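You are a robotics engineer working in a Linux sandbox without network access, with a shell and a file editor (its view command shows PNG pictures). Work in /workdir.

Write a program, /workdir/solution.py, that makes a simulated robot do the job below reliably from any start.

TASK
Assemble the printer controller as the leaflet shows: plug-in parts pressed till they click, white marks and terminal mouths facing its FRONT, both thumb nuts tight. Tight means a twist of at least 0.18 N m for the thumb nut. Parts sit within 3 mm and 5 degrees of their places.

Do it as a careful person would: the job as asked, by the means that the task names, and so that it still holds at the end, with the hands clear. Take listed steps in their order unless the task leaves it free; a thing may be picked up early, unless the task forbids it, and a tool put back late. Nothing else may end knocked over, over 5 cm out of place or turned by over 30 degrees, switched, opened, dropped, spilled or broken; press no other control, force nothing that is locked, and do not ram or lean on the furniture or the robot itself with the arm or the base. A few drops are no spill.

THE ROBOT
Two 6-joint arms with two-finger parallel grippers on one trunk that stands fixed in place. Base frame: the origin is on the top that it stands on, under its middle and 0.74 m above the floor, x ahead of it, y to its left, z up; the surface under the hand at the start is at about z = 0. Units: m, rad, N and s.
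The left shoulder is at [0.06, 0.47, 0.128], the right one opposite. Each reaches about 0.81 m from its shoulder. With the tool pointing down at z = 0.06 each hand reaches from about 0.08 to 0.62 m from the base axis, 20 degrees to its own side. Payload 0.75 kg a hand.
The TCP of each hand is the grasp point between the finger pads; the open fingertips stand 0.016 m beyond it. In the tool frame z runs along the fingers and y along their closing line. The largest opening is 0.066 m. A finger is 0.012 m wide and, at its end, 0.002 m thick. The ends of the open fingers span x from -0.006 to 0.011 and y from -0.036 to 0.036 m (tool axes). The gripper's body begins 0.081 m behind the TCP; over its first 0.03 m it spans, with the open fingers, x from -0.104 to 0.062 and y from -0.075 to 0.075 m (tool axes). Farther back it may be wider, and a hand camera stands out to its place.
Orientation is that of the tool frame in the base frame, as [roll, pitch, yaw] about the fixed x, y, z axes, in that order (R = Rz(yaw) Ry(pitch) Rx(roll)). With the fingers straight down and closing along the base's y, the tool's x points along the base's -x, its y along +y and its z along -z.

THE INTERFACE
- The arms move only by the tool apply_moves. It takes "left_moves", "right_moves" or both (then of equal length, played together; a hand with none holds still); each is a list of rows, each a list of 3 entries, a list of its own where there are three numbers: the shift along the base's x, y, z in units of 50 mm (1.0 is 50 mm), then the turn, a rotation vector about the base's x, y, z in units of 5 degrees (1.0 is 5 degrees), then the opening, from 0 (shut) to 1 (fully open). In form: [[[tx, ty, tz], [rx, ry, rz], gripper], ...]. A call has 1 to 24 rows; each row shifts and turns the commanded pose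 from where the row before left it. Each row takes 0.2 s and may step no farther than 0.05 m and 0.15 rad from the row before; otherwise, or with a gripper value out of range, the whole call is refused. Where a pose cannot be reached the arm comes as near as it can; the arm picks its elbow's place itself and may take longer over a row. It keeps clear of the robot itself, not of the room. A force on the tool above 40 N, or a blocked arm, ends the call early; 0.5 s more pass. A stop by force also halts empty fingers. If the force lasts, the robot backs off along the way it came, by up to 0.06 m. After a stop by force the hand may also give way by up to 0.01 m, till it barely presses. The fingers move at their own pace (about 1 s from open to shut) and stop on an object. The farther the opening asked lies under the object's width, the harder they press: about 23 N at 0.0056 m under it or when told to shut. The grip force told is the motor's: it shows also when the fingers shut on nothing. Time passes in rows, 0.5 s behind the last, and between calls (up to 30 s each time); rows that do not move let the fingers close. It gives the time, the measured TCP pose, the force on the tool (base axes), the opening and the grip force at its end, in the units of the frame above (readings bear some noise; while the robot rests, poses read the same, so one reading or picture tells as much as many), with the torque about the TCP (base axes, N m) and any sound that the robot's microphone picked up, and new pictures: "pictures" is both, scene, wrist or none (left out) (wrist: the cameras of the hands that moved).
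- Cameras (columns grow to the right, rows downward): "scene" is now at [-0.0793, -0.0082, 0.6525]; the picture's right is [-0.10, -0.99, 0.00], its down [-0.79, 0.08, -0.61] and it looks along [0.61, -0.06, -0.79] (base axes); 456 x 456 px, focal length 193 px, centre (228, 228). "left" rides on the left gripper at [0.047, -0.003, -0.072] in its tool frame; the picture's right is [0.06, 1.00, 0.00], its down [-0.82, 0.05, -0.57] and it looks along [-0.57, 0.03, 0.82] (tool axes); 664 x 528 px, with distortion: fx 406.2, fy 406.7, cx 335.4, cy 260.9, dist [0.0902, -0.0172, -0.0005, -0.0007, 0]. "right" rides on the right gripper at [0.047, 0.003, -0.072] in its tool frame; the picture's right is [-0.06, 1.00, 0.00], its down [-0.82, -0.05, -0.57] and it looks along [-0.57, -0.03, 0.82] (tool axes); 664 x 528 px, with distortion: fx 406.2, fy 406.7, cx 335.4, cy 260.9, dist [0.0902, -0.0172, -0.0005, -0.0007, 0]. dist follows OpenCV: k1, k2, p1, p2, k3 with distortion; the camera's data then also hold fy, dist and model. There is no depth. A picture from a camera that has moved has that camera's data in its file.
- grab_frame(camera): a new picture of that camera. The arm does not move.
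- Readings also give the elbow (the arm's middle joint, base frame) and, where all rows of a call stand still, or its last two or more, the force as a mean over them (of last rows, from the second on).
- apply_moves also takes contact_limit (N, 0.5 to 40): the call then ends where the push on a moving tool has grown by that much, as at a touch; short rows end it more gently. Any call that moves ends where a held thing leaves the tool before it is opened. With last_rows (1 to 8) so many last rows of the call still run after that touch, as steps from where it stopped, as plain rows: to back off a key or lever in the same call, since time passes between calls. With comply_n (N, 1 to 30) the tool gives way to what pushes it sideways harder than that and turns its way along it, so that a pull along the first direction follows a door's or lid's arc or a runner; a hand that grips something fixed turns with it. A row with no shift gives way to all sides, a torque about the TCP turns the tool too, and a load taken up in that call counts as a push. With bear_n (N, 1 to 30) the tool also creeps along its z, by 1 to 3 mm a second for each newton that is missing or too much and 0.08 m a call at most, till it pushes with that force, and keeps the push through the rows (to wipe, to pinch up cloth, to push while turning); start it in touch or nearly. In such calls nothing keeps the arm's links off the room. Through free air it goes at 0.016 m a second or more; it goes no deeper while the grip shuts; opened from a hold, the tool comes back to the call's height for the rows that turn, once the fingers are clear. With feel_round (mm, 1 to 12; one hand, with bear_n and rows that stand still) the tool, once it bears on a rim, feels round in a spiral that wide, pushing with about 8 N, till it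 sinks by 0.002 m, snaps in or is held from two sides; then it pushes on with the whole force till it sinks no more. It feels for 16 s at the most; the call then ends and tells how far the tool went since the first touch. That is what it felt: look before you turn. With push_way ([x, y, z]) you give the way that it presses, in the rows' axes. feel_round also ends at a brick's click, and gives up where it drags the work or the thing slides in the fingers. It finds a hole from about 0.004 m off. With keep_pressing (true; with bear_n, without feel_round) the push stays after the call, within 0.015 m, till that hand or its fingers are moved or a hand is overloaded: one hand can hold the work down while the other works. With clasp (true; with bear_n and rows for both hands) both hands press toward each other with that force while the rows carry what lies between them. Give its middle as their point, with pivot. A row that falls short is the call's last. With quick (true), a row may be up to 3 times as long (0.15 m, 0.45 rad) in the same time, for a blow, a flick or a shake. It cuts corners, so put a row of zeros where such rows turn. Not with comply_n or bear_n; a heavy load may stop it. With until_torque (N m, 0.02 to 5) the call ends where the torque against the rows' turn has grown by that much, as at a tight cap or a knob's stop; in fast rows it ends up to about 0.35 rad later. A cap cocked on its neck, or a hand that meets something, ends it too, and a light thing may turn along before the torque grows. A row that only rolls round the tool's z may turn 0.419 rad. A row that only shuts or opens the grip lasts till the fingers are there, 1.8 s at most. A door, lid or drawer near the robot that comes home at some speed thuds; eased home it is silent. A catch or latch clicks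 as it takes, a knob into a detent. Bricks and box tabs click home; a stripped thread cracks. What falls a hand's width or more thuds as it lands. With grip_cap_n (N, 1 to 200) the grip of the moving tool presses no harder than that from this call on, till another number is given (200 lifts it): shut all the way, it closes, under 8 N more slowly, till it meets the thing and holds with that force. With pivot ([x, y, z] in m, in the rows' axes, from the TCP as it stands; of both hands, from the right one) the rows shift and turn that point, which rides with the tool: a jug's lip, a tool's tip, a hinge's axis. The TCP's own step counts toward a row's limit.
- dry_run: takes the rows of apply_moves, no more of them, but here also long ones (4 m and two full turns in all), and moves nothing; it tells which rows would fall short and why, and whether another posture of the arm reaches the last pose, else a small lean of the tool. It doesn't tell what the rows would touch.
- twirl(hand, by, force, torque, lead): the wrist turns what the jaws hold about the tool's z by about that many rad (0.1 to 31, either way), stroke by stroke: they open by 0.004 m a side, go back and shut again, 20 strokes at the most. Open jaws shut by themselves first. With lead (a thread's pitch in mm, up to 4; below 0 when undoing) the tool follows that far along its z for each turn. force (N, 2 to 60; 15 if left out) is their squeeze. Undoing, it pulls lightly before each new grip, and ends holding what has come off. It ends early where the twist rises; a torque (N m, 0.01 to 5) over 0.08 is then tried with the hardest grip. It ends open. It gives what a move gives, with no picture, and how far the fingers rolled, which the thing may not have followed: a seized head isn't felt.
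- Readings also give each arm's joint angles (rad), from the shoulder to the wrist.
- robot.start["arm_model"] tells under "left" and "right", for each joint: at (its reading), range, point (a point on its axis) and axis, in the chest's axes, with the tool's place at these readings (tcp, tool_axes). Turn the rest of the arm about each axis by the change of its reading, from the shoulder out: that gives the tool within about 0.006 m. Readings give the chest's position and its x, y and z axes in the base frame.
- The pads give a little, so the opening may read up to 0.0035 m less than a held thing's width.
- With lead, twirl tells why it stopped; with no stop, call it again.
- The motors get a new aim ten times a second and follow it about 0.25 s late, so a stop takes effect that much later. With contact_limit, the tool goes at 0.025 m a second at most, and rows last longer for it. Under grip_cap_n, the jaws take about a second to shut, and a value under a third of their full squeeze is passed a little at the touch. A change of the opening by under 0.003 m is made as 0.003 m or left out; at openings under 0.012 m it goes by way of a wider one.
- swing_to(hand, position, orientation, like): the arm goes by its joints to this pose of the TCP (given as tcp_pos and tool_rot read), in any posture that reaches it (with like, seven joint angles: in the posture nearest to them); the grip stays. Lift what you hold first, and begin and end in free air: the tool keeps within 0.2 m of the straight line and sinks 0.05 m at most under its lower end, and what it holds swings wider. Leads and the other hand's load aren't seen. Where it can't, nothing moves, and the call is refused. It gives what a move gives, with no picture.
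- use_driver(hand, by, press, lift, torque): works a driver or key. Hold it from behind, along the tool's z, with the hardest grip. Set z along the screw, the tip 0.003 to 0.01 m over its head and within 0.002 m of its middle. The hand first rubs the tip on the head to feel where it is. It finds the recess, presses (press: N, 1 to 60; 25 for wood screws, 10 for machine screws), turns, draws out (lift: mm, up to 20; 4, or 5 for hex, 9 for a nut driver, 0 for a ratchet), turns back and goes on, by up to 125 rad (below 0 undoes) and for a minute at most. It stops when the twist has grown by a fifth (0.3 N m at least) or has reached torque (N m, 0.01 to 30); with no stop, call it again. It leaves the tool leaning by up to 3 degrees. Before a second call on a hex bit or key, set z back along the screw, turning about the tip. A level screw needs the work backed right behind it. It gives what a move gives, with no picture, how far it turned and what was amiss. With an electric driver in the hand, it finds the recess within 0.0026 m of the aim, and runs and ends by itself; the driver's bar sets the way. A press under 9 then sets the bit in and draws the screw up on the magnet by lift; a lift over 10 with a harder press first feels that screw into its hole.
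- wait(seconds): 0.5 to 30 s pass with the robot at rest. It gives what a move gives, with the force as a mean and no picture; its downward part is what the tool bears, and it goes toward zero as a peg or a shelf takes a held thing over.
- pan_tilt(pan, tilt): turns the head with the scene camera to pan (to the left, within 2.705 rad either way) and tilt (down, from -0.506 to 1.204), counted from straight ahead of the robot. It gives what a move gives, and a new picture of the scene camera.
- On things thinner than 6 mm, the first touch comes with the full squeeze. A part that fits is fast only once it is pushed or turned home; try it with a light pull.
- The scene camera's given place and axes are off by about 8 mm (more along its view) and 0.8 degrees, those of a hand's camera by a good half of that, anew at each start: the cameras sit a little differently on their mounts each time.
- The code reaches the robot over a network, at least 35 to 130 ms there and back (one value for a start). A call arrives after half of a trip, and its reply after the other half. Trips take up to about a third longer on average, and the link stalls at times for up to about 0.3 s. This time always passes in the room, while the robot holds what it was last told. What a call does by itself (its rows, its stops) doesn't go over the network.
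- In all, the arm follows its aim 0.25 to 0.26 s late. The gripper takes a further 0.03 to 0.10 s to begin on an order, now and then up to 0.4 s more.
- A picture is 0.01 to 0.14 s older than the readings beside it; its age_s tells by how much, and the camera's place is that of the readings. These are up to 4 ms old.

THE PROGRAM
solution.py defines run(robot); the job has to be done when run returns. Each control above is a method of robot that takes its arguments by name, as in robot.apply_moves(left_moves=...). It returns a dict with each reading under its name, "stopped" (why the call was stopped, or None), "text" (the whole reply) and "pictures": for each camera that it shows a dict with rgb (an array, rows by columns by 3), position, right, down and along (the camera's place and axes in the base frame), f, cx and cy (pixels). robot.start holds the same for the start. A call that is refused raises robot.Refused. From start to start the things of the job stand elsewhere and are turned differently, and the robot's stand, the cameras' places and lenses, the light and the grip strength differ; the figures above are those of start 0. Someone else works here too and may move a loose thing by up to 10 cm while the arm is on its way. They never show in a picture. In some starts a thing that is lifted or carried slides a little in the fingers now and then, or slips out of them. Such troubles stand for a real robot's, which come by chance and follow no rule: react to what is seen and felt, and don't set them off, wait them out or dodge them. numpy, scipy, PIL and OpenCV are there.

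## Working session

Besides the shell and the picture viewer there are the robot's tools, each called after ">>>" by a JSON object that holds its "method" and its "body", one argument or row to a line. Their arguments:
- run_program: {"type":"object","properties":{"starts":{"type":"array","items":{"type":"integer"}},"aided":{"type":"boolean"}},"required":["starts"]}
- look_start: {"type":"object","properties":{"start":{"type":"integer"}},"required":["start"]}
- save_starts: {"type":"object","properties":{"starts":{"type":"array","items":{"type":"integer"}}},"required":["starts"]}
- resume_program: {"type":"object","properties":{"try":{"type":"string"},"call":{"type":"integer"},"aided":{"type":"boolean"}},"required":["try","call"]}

Start 0 reads:
clock: 0.0
left_tcp_pos: [0.288, -0.0062, 0.2186]
left_tool_rot: [3.126, -0.007, 3.134]
left_wrist_force: [-1.2, 3.2, -1.4]
left_ft_torque: [-0.19, -0.08, 0.02]
left_grip_width: 0.066
left_grasp_force: 0.0
left_joint angles: [1.124, 0.843, 0.0, 0.26, 0.002, 2.056, 1.117]
left_elbow: [0.1738, 0.232, 0.2831]
right_tcp_pos: [0.3519, -0.3139, 0.2787]
right_tool_rot: [-3.135, -0.011, -3.14]
right_wrist_force: [-0.3, 0.4, 0.5]
right_ft_torque: [-0.05, 0.04, -0.01]
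right_grip_width: 0.066
right_grasp_force: 0.0
right_joint angles: [0.49, -0.073, 0.0, 1.489, 0.0, 1.74, 0.489]
right_elbow: [0.093, -0.452, 0.432]
chest position: [-0.0001, -0.0002, 0.128]
chest axes: [[1.0, 0.0, 0.0], [0.0, 1.0, 0.0], [0.0, 0.0, 1.0]]
head pan, tilt: [-0.101, 0.916]
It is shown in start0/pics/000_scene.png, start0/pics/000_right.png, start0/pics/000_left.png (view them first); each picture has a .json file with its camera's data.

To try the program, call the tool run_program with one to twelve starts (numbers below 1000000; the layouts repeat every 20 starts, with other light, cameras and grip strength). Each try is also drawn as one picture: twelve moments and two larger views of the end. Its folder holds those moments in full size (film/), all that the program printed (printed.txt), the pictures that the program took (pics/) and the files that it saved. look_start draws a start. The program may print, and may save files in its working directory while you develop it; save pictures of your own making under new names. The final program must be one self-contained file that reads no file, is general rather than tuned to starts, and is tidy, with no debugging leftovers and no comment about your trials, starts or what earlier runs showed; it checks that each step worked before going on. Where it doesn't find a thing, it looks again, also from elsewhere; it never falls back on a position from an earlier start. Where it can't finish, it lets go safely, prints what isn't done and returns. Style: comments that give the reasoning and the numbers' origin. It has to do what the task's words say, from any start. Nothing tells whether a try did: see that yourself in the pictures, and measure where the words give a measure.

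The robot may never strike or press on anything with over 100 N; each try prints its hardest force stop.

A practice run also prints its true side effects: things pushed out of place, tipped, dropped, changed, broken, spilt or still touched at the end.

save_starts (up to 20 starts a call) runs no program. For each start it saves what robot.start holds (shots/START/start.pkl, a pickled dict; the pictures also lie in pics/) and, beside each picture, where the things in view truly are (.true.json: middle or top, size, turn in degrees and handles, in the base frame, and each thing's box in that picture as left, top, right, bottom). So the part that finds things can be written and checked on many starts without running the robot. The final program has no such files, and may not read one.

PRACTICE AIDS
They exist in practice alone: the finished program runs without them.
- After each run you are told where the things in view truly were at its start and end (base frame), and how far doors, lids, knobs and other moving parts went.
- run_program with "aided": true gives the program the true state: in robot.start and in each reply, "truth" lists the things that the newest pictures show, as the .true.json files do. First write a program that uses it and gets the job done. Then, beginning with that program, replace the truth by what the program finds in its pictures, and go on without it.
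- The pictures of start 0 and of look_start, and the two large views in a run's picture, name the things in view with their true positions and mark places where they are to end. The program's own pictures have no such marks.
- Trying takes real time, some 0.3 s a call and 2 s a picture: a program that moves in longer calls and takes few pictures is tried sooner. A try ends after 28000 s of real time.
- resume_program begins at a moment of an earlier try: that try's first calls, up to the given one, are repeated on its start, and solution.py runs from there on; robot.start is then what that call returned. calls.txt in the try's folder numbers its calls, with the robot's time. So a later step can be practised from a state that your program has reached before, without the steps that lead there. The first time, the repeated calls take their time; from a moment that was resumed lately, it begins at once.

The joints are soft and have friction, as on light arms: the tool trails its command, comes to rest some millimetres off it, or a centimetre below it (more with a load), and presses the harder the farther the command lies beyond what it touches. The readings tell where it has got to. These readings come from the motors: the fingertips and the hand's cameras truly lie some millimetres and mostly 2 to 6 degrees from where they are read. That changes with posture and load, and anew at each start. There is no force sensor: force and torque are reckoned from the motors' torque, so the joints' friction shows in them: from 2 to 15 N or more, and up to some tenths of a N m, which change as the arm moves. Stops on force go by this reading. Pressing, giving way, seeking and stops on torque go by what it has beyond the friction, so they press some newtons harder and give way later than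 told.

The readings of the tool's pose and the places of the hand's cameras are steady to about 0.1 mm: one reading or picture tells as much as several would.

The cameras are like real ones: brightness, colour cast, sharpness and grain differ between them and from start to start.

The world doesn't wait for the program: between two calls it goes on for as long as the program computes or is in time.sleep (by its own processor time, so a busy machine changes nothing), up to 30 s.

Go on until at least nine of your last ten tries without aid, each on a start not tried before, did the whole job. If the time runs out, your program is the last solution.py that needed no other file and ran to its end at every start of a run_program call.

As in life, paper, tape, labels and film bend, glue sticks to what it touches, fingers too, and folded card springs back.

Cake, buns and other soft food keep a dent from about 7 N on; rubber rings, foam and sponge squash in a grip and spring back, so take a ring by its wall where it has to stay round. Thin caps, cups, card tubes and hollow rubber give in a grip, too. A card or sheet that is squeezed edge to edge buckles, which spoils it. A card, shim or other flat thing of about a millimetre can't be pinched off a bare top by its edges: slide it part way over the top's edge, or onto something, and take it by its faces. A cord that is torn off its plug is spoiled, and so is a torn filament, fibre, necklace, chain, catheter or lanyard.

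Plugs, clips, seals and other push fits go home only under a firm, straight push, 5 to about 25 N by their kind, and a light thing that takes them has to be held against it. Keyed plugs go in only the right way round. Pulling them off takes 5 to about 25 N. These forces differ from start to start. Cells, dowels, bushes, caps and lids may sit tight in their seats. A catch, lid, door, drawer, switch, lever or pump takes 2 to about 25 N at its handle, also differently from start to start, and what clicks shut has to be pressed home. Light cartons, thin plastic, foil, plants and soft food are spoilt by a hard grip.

```bash
cd /workdir; ls -laR . | head -50; for f in start0/pics/*.json; do echo $f; cat $f; echo; done; nproc; free -g; python3 -c "import cv2, scipy, numpy; print(cv2.__version__, scipy.__version__, numpy.__version__)"
```

```text
.:
total 16
drwxr-xr-x  4 agent agent 4096 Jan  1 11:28 .
drwxr-xr-x 22 root  root  4096 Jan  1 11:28 ..
drwxr-xr-x  2 agent agent 4096 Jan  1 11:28 pics
drwxr-xr-x  3 agent agent 4096 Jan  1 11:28 start0

./pics:
total 8
drwxr-xr-x 2 agent agent 4096 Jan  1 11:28 .
drwxr-xr-x 4 agent agent 4096 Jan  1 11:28 ..

./start0:
total 12
drwxr-xr-x 3 agent agent 4096 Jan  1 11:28 .
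drwxr-xr-x 4 agent agent 4096 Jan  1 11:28 ..
drwxr-xr-x 2 agent agent 4096 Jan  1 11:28 pics

./start0/pics:
total 1304
drwxr-xr-x 2 agent agent   4096 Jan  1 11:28 .
drwxr-xr-x 3 agent agent   4096 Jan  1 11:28 ..
-rw-r--r-- 1 agent agent    278 Jan  1  1970 000_left.json
-rw-r--r-- 1 agent agent 556243 Jan  1  1970 000_left.png
-rw-r--r-- 1 agent agent    280 Jan  1  1970 000_right.json
-rw-r--r-- 1 agent agent 424689 Jan  1  1970 000_right.png
-rw-r--r-- 1 agent agent    201 Jan  1  1970 000_scene.json
-rw-r--r-- 1 agent agent 330313 Jan  1  1970 000_scene.png
start0/pics/000_left.json
{"position": [0.2414, -0.0108, 0.2906], "right": [-0.0523, 0.9985, 0.014], "down": [0.8208, 0.0351, 0.5701], "along": [0.5688, 0.0413, -0.8215], "f": 406.2, "cx": 335.4, "cy": 260.9, "fy": 406.7, "dist": [0.0902, -0.0172, -0.0005, -0.0007, 0], "model": "radial", "age_s": 0.024}
start0/pics/000_right.json
{"position": [0.3051, -0.3106, 0.351], "right": [0.0588, 0.9982, -0.0087], "down": [0.8225, -0.0435, 0.5672], "along": [0.5658, -0.0406, -0.8235], "f": 406.2, "cx": 335.4, "cy": 260.9, "fy": 406.7, "dist": [0.0902, -0.0172, -0.0005, -0.0007, 0], "model": "radial", "age_s": 0.033}
start0/pics/000_scene.json
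{"position": [-0.0793, -0.0082, 0.6525], "right": [-0.1006, -0.9949, 0.0], "down": [-0.7888, 0.0797, -0.6094], "along": [0.6063, -0.0613, -0.7928], "f": 192.7, "cx": 228.0, "cy": 228.0, "age_s": 0.037}
2
               total        used        free      shared  buff/cache   available
Mem:               3           0           3           0           0           3
Swap:              0           0           0
4.12.0 1.16.1 2.3.5
```

View /workdir/start0/pics/000_scene.png

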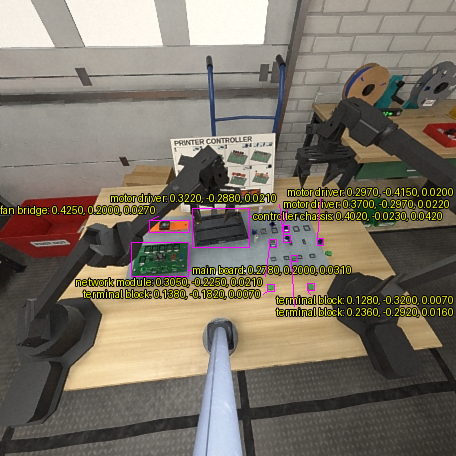

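View /workdir/start0/pics/000_right.png

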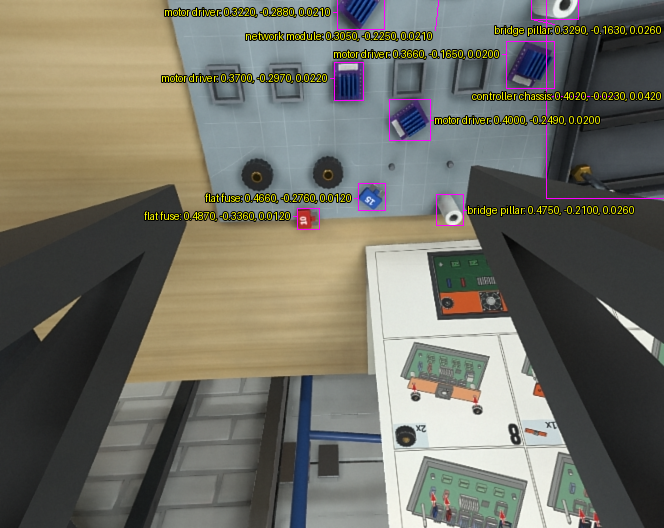

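View /workdir/start0/pics/000_left.png

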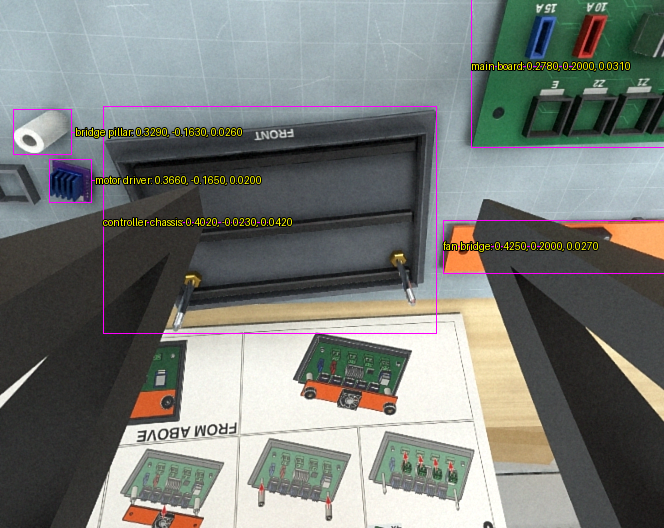

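>>> {"method": "save_starts", "body": {
  "starts": [0,1,2,3,4,5,6,7,8,9,10,11,12,13,14,15,16,17,18,19]
}}

```text
shots/0: start.pkl, pics/000_scene.true.json, pics/000_right.true.json, pics/000_left.true.json
shots/1: start.pkl, pics/000_scene.true.json, pics/000_right.true.json, pics/000_left.true.json
shots/2: start.pkl, pics/000_scene.true.json, pics/000_right.true.json, pics/000_left.true.json
shots/3: start.pkl, pics/000_scene.true.json, pics/000_right.true.json, pics/000_left.true.json
shots/4: start.pkl, pics/000_scene.true.json, pics/000_right.true.json, pics/000_left.true.json
shots/5: start.pkl, pics/000_scene.true.json, pics/000_right.true.json, pics/000_left.true.json
shots/6: start.pkl, pics/000_scene.true.json, pics/000_right.true.json, pics/000_left.true.json
shots/7: start.pkl, pics/000_scene.true.json, pics/000_right.true.json, pics/000_left.true.json
shots/8: start.pkl, pics/000_scene.true.json, pics/000_right.true.json, pics/000_left.true.json
shots/9: start.pkl, pics/000_scene.true.json, pics/000_right.true.json, pics/000_left.true.json
shots/10: start.pkl, pics/000_scene.true.json, pics/000_right.true.json, pics/000_left.true.json
shots/11: start.pkl, pics/000_scene.true.json, pics/000_right.true.json, pics/000_left.true.json
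shots/12: start.pkl, pics/000_scene.true.json, pics/000_right.true.json, pics/000_left.true.json
shots/13: start.pkl, pics/000_scene.true.json, pics/000_right.true.json, pics/000_left.true.json
shots/14: start.pkl, pics/000_scene.true.json, pics/000_right.true.json, pics/000_left.true.json
shots/15: start.pkl, pics/000_scene.true.json, pics/000_right.true.json, pics/000_left.true.json
shots/16: start.pkl, pics/000_scene.true.json, pics/000_right.true.json, pics/000_left.true.json
shots/17: start.pkl, pics/000_scene.true.json, pics/000_right.true.json, pics/000_left.true.json
shots/18: start.pkl, pics/000_scene.true.json, pics/000_right.true.json, pics/000_left.true.json
shots/19: start.pkl, pics/000_scene.true.json, pics/000_right.true.json, pics/000_left.true.json
```

```bash
cd /workdir; ls shots/0 shots/0/pics; cat shots/0/pics/000_scene.true.json; echo; cat shots/0/pics/000_right.true.json; echo; cat shots/0/pics/000_left.true.json; python3 -c "
import pickle
s=pickle.load(open('shots/0/start.pkl','rb'))
for k,v in s.items():
    if k=='pictures':
        for c,p in v.items(): print(c,{a:(b if a!='rgb' else b.shape) for a,b in p.items()})
    else: print(k,':',v)
"
```

```text
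shots/0:
pics
start.pkl

shots/0/pics:
000_left.json
000_left.png
000_left.true.json
000_right.json
000_right.png
000_right.true.json
000_scene.json
000_scene.png
000_scene.true.json
{"time_s": 0.0, "things": [{"name": "controller chassis", "centre": [0.402, -0.023, 0.042], "size": [0.216, 0.148, 0.066], "yaw": -84.0, "tilt": 0, "foot_top_z": [0.009, 0.075], "box": [192, 208, 249, 247]}, {"name": "main board", "centre": [0.278, 0.2, 0.031], "size": [0.192, 0.124, 0.024], "yaw": -90.0, "tilt": 0, "foot_top_z": [0.019, 0.043], "box": [131, 242, 188, 276]}, {"name": "bridge pillar", "centre": [0.475, -0.21, 0.026], "size": [0.014, 0.014, 0.034], "yaw": -94.0, "tilt": 0, "foot_top_z": [0.009, 0.043]}, {"name": "bridge pillar", "centre": [0.329, -0.163, 0.026], "size": [0.014, 0.014, 0.034], "yaw": 176.0, "tilt": 0, "foot_top_z": [0.009, 0.043]}, {"name": "fan bridge", "centre": [0.425, 0.2, 0.027], "size": [0.192, 0.044, 0.016], "yaw": -90.0, "tilt": 0, "foot_top_z": [0.019, 0.035], "box": [149, 220, 189, 232]}, {"name": "motor driver", "centre": [0.4, -0.249, 0.02], "size": [0.021, 0.025, 0.021], "yaw": 33.0, "tilt": 0, "foot_top_z": [0.009, 0.03]}, {"name": "motor driver", "centre": [0.366, -0.165, 0.02], "size": [0.021, 0.025, 0.021], "yaw": 71.0, "tilt": 0, "foot_top_z": [0.009, 0.03]}, {"name": "motor driver", "centre": [0.37, -0.297, 0.022], "size": [0.021, 0.025, 0.021], "yaw": -90.0, "tilt": 0, "foot_top_z": [0.012, 0.033], "box": [283, 225, 289, 232]}, {"name": "motor driver", "centre": [0.297, -0.415, 0.02], "size": [0.021, 0.025, 0.021], "yaw": 73.0, "tilt": 0, "foot_top_z": [0.009, 0.03], "box": [317, 238, 323, 245]}, {"name": "motor driver", "centre": [0.322, -0.288, 0.021], "size": [0.021, 0.025, 0.021], "yaw": -130.0, "tilt": 9, "foot_top_z": [0.009, 0.033], "box":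 [283, 235, 290, 242]}, {"name": "network module", "centre": [0.305, -0.225, 0.021], "size": [0.022, 0.029, 0.018], "yaw": -90.0, "tilt": 0, "foot_top_z": [0.012, 0.03], "box": [269, 239, 276, 247]}, {"name": "flat fuse", "centre": [0.487, -0.336, 0.012], "size": [0.006, 0.019, 0.019], "yaw": 27.0, "tilt": 90, "foot_top_z": [0.009, 0.015]}, {"name": "flat fuse", "centre": [0.466, -0.276, 0.012], "size": [0.006, 0.019, 0.019], "yaw": 138.0, "tilt": 90, "foot_top_z": [0.009, 0.015]}, {"name": "terminal block", "centre": [0.138, -0.182, 0.007], "size": [0.018, 0.013, 0.022], "yaw": 163.0, "tilt": 90, "foot_top_z": [0.0, 0.013], "box": [267, 284, 274, 291]}, {"name": "terminal block", "centre": [0.128, -0.32, 0.007], "size": [0.018, 0.013, 0.022], "yaw": -104.0, "tilt": 90, "foot_top_z": [0.0, 0.013], "box": [307, 283, 314, 290]}, {"name": "terminal block", "centre": [0.236, -0.292, 0.016], "size": [0.018, 0.013, 0.022], "yaw": 83.0, "tilt": 90, "foot_top_z": [0.009, 0.022], "box": [291, 255, 297, 261]}]}
{"time_s": 0.0, "things": [{"name": "controller chassis", "centre": [0.402, -0.023, 0.042], "size": [0.216, 0.148, 0.066], "yaw": -84.0, "tilt": 0, "foot_top_z": [0.009, 0.075], "box": [546, -4, 689, 198]}, {"name": "main board", "centre": [0.278, 0.2, 0.031], "size": [0.192, 0.124, 0.024], "yaw": -90.0, "tilt": 0, "foot_top_z": [0.019, 0.043]}, {"name": "bridge pillar", "centre": [0.475, -0.21, 0.026], "size": [0.014, 0.014, 0.034], "yaw": -94.0, "tilt": 0, "foot_top_z": [0.009, 0.043], "box": [436, 194, 463, 225]}, {"name": "bridge pillar", "centre": [0.329, -0.163, 0.026], "size": [0.014, 0.014, 0.034], "yaw": 176.0, "tilt": 0, "foot_top_z": [0.009, 0.043], "box": [531, -12, 578, 19]}, {"name": "fan bridge", "centre": [0.425, 0.2, 0.027], "size": [0.192, 0.044, 0.016], "yaw":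 -90.0, "tilt": 0, "foot_top_z": [0.019, 0.035]}, {"name": "motor driver", "centre": [0.4, -0.249, 0.02], "size": [0.021, 0.025, 0.021], "yaw": 33.0, "tilt": 0, "foot_top_z": [0.009, 0.03], "box": [389, 99, 430, 140]}, {"name": "motor driver", "centre": [0.366, -0.165, 0.02], "size": [0.021, 0.025, 0.021], "yaw": 71.0, "tilt": 0, "foot_top_z": [0.009, 0.03], "box": [506, 41, 554, 88]}, {"name": "motor driver", "centre": [0.37, -0.297, 0.022], "size": [0.021, 0.025, 0.021], "yaw": -90.0, "tilt": 0, "foot_top_z": [0.012, 0.033], "box": [334, 62, 363, 100]}, {"name": "motor driver", "centre": [0.297, -0.415, 0.02], "size": [0.021, 0.025, 0.021], "yaw": 73.0, "tilt": 0, "foot_top_z": [0.009, 0.03]}, {"name": "motor driver", "centre": [0.322, -0.288, 0.021], "size": [0.021, 0.025, 0.021], "yaw": -130.0, "tilt": 9, "foot_top_z": [0.009, 0.033], "box": [337, -8, 384, 29]}, {"name": "network module", "centre": [0.305, -0.225, 0.021], "size": [0.022, 0.029, 0.018], "yaw": -90.0, "tilt": 0, "foot_top_z": [0.012, 0.03], "box": [439, -10, 473, -7]}, {"name": "flat fuse", "centre": [0.487, -0.336, 0.012], "size": [0.006, 0.019, 0.019], "yaw": 27.0, "tilt": 90, "foot_top_z": [0.009, 0.015], "box": [297, 208, 319, 229]}, {"name": "flat fuse", "centre": [0.466, -0.276, 0.012], "size": [0.006, 0.019, 0.019], "yaw": 138.0, "tilt": 90, "foot_top_z": [0.009, 0.015], "box": [358, 183, 385, 210]}, {"name": "terminal block", "centre": [0.138, -0.182, 0.007], "size": [0.018, 0.013, 0.022], "yaw": 163.0, "tilt": 90, "foot_top_z": [0.0, 0.013]}, {"name": "terminal block", "centre": [0.128, -0.32, 0.007], "size": [0.018, 0.013, 0.022], "yaw": -104.0, "tilt": 90, "foot_top_z": [0.0, 0.013]}, {"name": "terminal block", "centre": [0.236, -0.292, 0.016], "size": [0.018, 0.013, 0.022], "yaw": 83.0, "tilt":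 90, "foot_top_z": [0.009, 0.022]}]}
{"time_s": 0.0, "things": [{"name": "controller chassis", "centre": [0.402, -0.023, 0.042], "size": [0.216, 0.148, 0.066], "yaw": -84.0, "tilt": 0, "foot_top_z": [0.009, 0.075], "box": [103, 106, 436, 333]}, {"name": "main board", "centre": [0.278, 0.2, 0.031], "size": [0.192, 0.124, 0.024], "yaw": -90.0, "tilt": 0, "foot_top_z": [0.019, 0.043], "box": [471, -19, 689, 147]}, {"name": "bridge pillar", "centre": [0.475, -0.21, 0.026], "size": [0.014, 0.014, 0.034], "yaw": -94.0, "tilt": 0, "foot_top_z": [0.009, 0.043]}, {"name": "bridge pillar", "centre": [0.329, -0.163, 0.026], "size": [0.014, 0.014, 0.034], "yaw": 176.0, "tilt": 0, "foot_top_z": [0.009, 0.043], "box": [13, 109, 71, 154]}, {"name": "fan bridge", "centre": [0.425, 0.2, 0.027], "size": [0.192, 0.044, 0.016], "yaw": -90.0, "tilt": 0, "foot_top_z": [0.019, 0.035], "box": [443, 220, 681, 273]}, {"name": "motor driver", "centre": [0.4, -0.249, 0.02], "size": [0.021, 0.025, 0.021], "yaw": 33.0, "tilt": 0, "foot_top_z": [0.009, 0.03]}, {"name": "motor driver", "centre": [0.366, -0.165, 0.02], "size": [0.021, 0.025, 0.021], "yaw": 71.0, "tilt": 0, "foot_top_z": [0.009, 0.03], "box": [49, 159, 91, 202]}, {"name": "motor driver", "centre": [0.37, -0.297, 0.022], "size": [0.021, 0.025, 0.021], "yaw": -90.0, "tilt": 0, "foot_top_z": [0.012, 0.033]}, {"name": "motor driver", "centre": [0.297, -0.415, 0.02], "size": [0.021, 0.025, 0.021], "yaw": 73.0, "tilt": 0, "foot_top_z": [0.009, 0.03]}, {"name": "motor driver", "centre": [0.322, -0.288, 0.021], "size": [0.021, 0.025, 0.021], "yaw": -130.0, "tilt": 9, "foot_top_z": [0.009, 0.033]}, {"name": "network module", "centre": [0.305, -0.225, 0.021], "size": [0.022, 0.029, 0.018], "yaw": -90.0, "tilt": 0, "foot_top_z": [0.012, 0.03]}, {"name":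 "flat fuse", "centre": [0.487, -0.336, 0.012], "size": [0.006, 0.019, 0.019], "yaw": 27.0, "tilt": 90, "foot_top_z": [0.009, 0.015]}, {"name": "flat fuse", "centre": [0.466, -0.276, 0.012], "size": [0.006, 0.019, 0.019], "yaw": 138.0, "tilt": 90, "foot_top_z": [0.009, 0.015]}, {"name": "terminal block", "centre": [0.138, -0.182, 0.007], "size": [0.018, 0.013, 0.022], "yaw": 163.0, "tilt": 90, "foot_top_z": [0.0, 0.013]}, {"name": "terminal block", "centre": [0.128, -0.32, 0.007], "size": [0.018, 0.013, 0.022], "yaw": -104.0, "tilt": 90, "foot_top_z": [0.0, 0.013]}, {"name": "terminal block", "centre": [0.236, -0.292, 0.016], "size": [0.018, 0.013, 0.022], "yaw": 83.0, "tilt": 90, "foot_top_z": [0.009, 0.022]}]}stopped : None
text : clock: 0.0
left_tcp_pos: [0.288, -0.0062, 0.2186]
left_tool_rot: [3.126, -0.007, 3.134]
left_wrist_force: [-1.2, 3.2, -1.4]
left_ft_torque: [-0.19, -0.08, 0.02]
left_grip_width: 0.066
left_grasp_force: 0.0
left_joint angles: [1.124, 0.843, 0.0, 0.26, 0.002, 2.056, 1.117]
left_elbow: [0.1738, 0.232, 0.2831]
right_tcp_pos: [0.3519, -0.3139, 0.2787]
right_tool_rot: [-3.135, -0.011, -3.14]
right_wrist_force: [-0.3, 0.4, 0.5]
right_ft_torque: [-0.05, 0.04, -0.01]
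right_grip_width: 0.066
right_grasp_force: 0.0
right_joint angles: [0.49, -0.073, 0.0, 1.489, 0.0, 1.74, 0.489]
right_elbow: [0.093, -0.452, 0.432]
chest position: [-0.0001, -0.0002, 0.128]
chest axes: [[1.0, 0.0, 0.0], [0.0, 1.0, 0.0], [0.0, 0.0, 1.0]]
head pan, tilt: [-0.101, 0.916]
clock : 0.0
left_tcp_pos : [0.288, -0.0062, 0.2186]
left_tool_rot : [3.126, -0.007, 3.134]
left_wrist_force : [-1.2, 3.2, -1.4]
left_ft_torque : [-0.19, -0.08, 0.02]
left_grip_width : 0.066
left_grasp_force : 0.0
left_joint angles : [1.124, 0.843, 0.0, 0.26, 0.002, 2.056, 1.117]
left_elbow : [0.1738, 0.232, 0.2831]
right_tcp_pos : [0.3519, -0.3139, 0.2787]
right_tool_rot : [-3.135, -0.011, -3.14]
right_wrist_force : [-0.3, 0.4, 0.5]
right_ft_torque : [-0.05, 0.04, -0.01]
right_grip_width : 0.066
right_grasp_force : 0.0
right_joint angles : [0.49, -0.073, 0.0, 1.489, 0.0, 1.74, 0.489]
right_elbow : [0.093, -0.452, 0.432]
chest position : [-0.0001, -0.0002, 0.128]
chest axes : [[1.0, 0.0, 0.0], [0.0, 1.0, 0.0], [0.0, 0.0, 1.0]]
head pan, tilt : [-0.101, 0.916]
scene {'position': array([-0.0793, -0.0082,  0.6525]), 'right': array([-0.1006, -0.9949,  0.    ]), 'down': array([-0.7888,  0.0797, -0.6094]), 'along': array([ 0.6063, -0.0613, -0.7928]), 'f': 192.7, 'cx': 228.0, 'cy': 228.0, 'age_s': 0.037, 'rgb': (456, 456, 3)}
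right {'position': array([ 0.3051, -0.3106,  0.351 ]), 'right': array([ 0.0588,  0.9982, -0.0087]), 'down': array([ 0.8225, -0.0435,  0.5672]), 'along': array([ 0.5658, -0.0406, -0.8235]), 'f': 406.2, 'cx': 335.4, 'cy': 260.9, 'fy': 406.7, 'dist': array([ 0.0902, -0.0172, -0.0005, -0.0007,  0.    ]), 'model': 'radial', 'age_s': 0.033, 'rgb': (528, 664, 3)}
left {'position': array([ 0.2414, -0.0108,  0.2906]), 'right': array([-0.0523,  0.9985,  0.014 ]), 'down': array([0.8208, 0.0351, 0.5701]), 'along': array([ 0.5688,  0.0413, -0.8215]), 'f': 406.2, 'cx': 335.4, 'cy': 260.9, 'fy': 406.7, 'dist': array([ 0.0902, -0.0172, -0.0005, -0.0007,  0.    ]), 'model': 'radial', 'age_s': 0.024, 'rgb': (528, 664, 3)}
arm_model : {'left': {'at': [1.12399, 0.84282, 0.0, 0.26005, 0.00122, 2.056, 1.11753], 'range': [[-3.05433, 3.05433], [-1.81514, 1.22173], [0.0, 0.0], [0.03491, 3.10669], [-3.05433, 3.05433], [-1.8326, 2.19911], [-3.05433, 3.05433]], 'point': [[0.06, 0.47, -0.048], [0.06, 0.47, 0.0], [0.06, 0.47, 0.0], [0.1739, 0.2323, 0.1552], [0.251, 0.0713, 0.2454], [0.2896, -0.0091, 0.2905], [0.2887, -0.0076, 0.1858]], 'axis': [[0.0, 0.0, -1.0], [0.9018, 0.4321, 0.0], [0.0, 0.0, 0.0], [0.9018, 0.4321, 0.0], [-0.3857, 0.8049, -0.451], [0.902, 0.4316, -0.0011], [0.0085, -0.0151, 0.9999]], 'slides': [False, False, False, False, False, False, False], 'tcp': [0.288, -0.0061, 0.0908], 'tool_axes': [[-1.0, 0.0062, 0.0078], [0.0063, 0.9999, 0.0151], [-0.0077, 0.0151, -0.9999]]}, 'right': {'at': [0.49079, -0.07365, 0.0, 1.48824, -0.00035, 1.74044, 0.48817], 'range': [[-3.05433, 3.05433], [-1.81514, 1.22173], [0.0, 0.0], [0.03491, 3.10669], [-3.05433, 3.05433], [-1.8326, 2.19911], [-3.05433, 3.05433]], 'point': [[0.06, -0.47, -0.048], [0.06, -0.47, 0.0], [0.06, -0.47, 0.0], [0.0929, -0.4524, 0.3036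], [0.2672, -0.3593, 0.3347], [0.3543, -0.3127, 0.3503], [0.3531, -0.3134, 0.2455]], 'axis': [[0.0, 0.0, 1.0], [-0.4714, 0.8819, 0.0], [0.0, 0.0, 0.0], [-0.4714, 0.8819, 0.0], [0.8712, 0.4656, 0.1556], [-0.4713, 0.882, -0.0003], [-0.0116, -0.0066, -0.9999]], 'slides': [False, False, False, False, False, False, False], 'tcp': [0.352, -0.314, 0.1506], 'tool_axes': [[-0.9999, -0.0019, 0.0109], [-0.002, 1.0, -0.0066], [-0.0109, -0.0066, -0.9999]]}}
```

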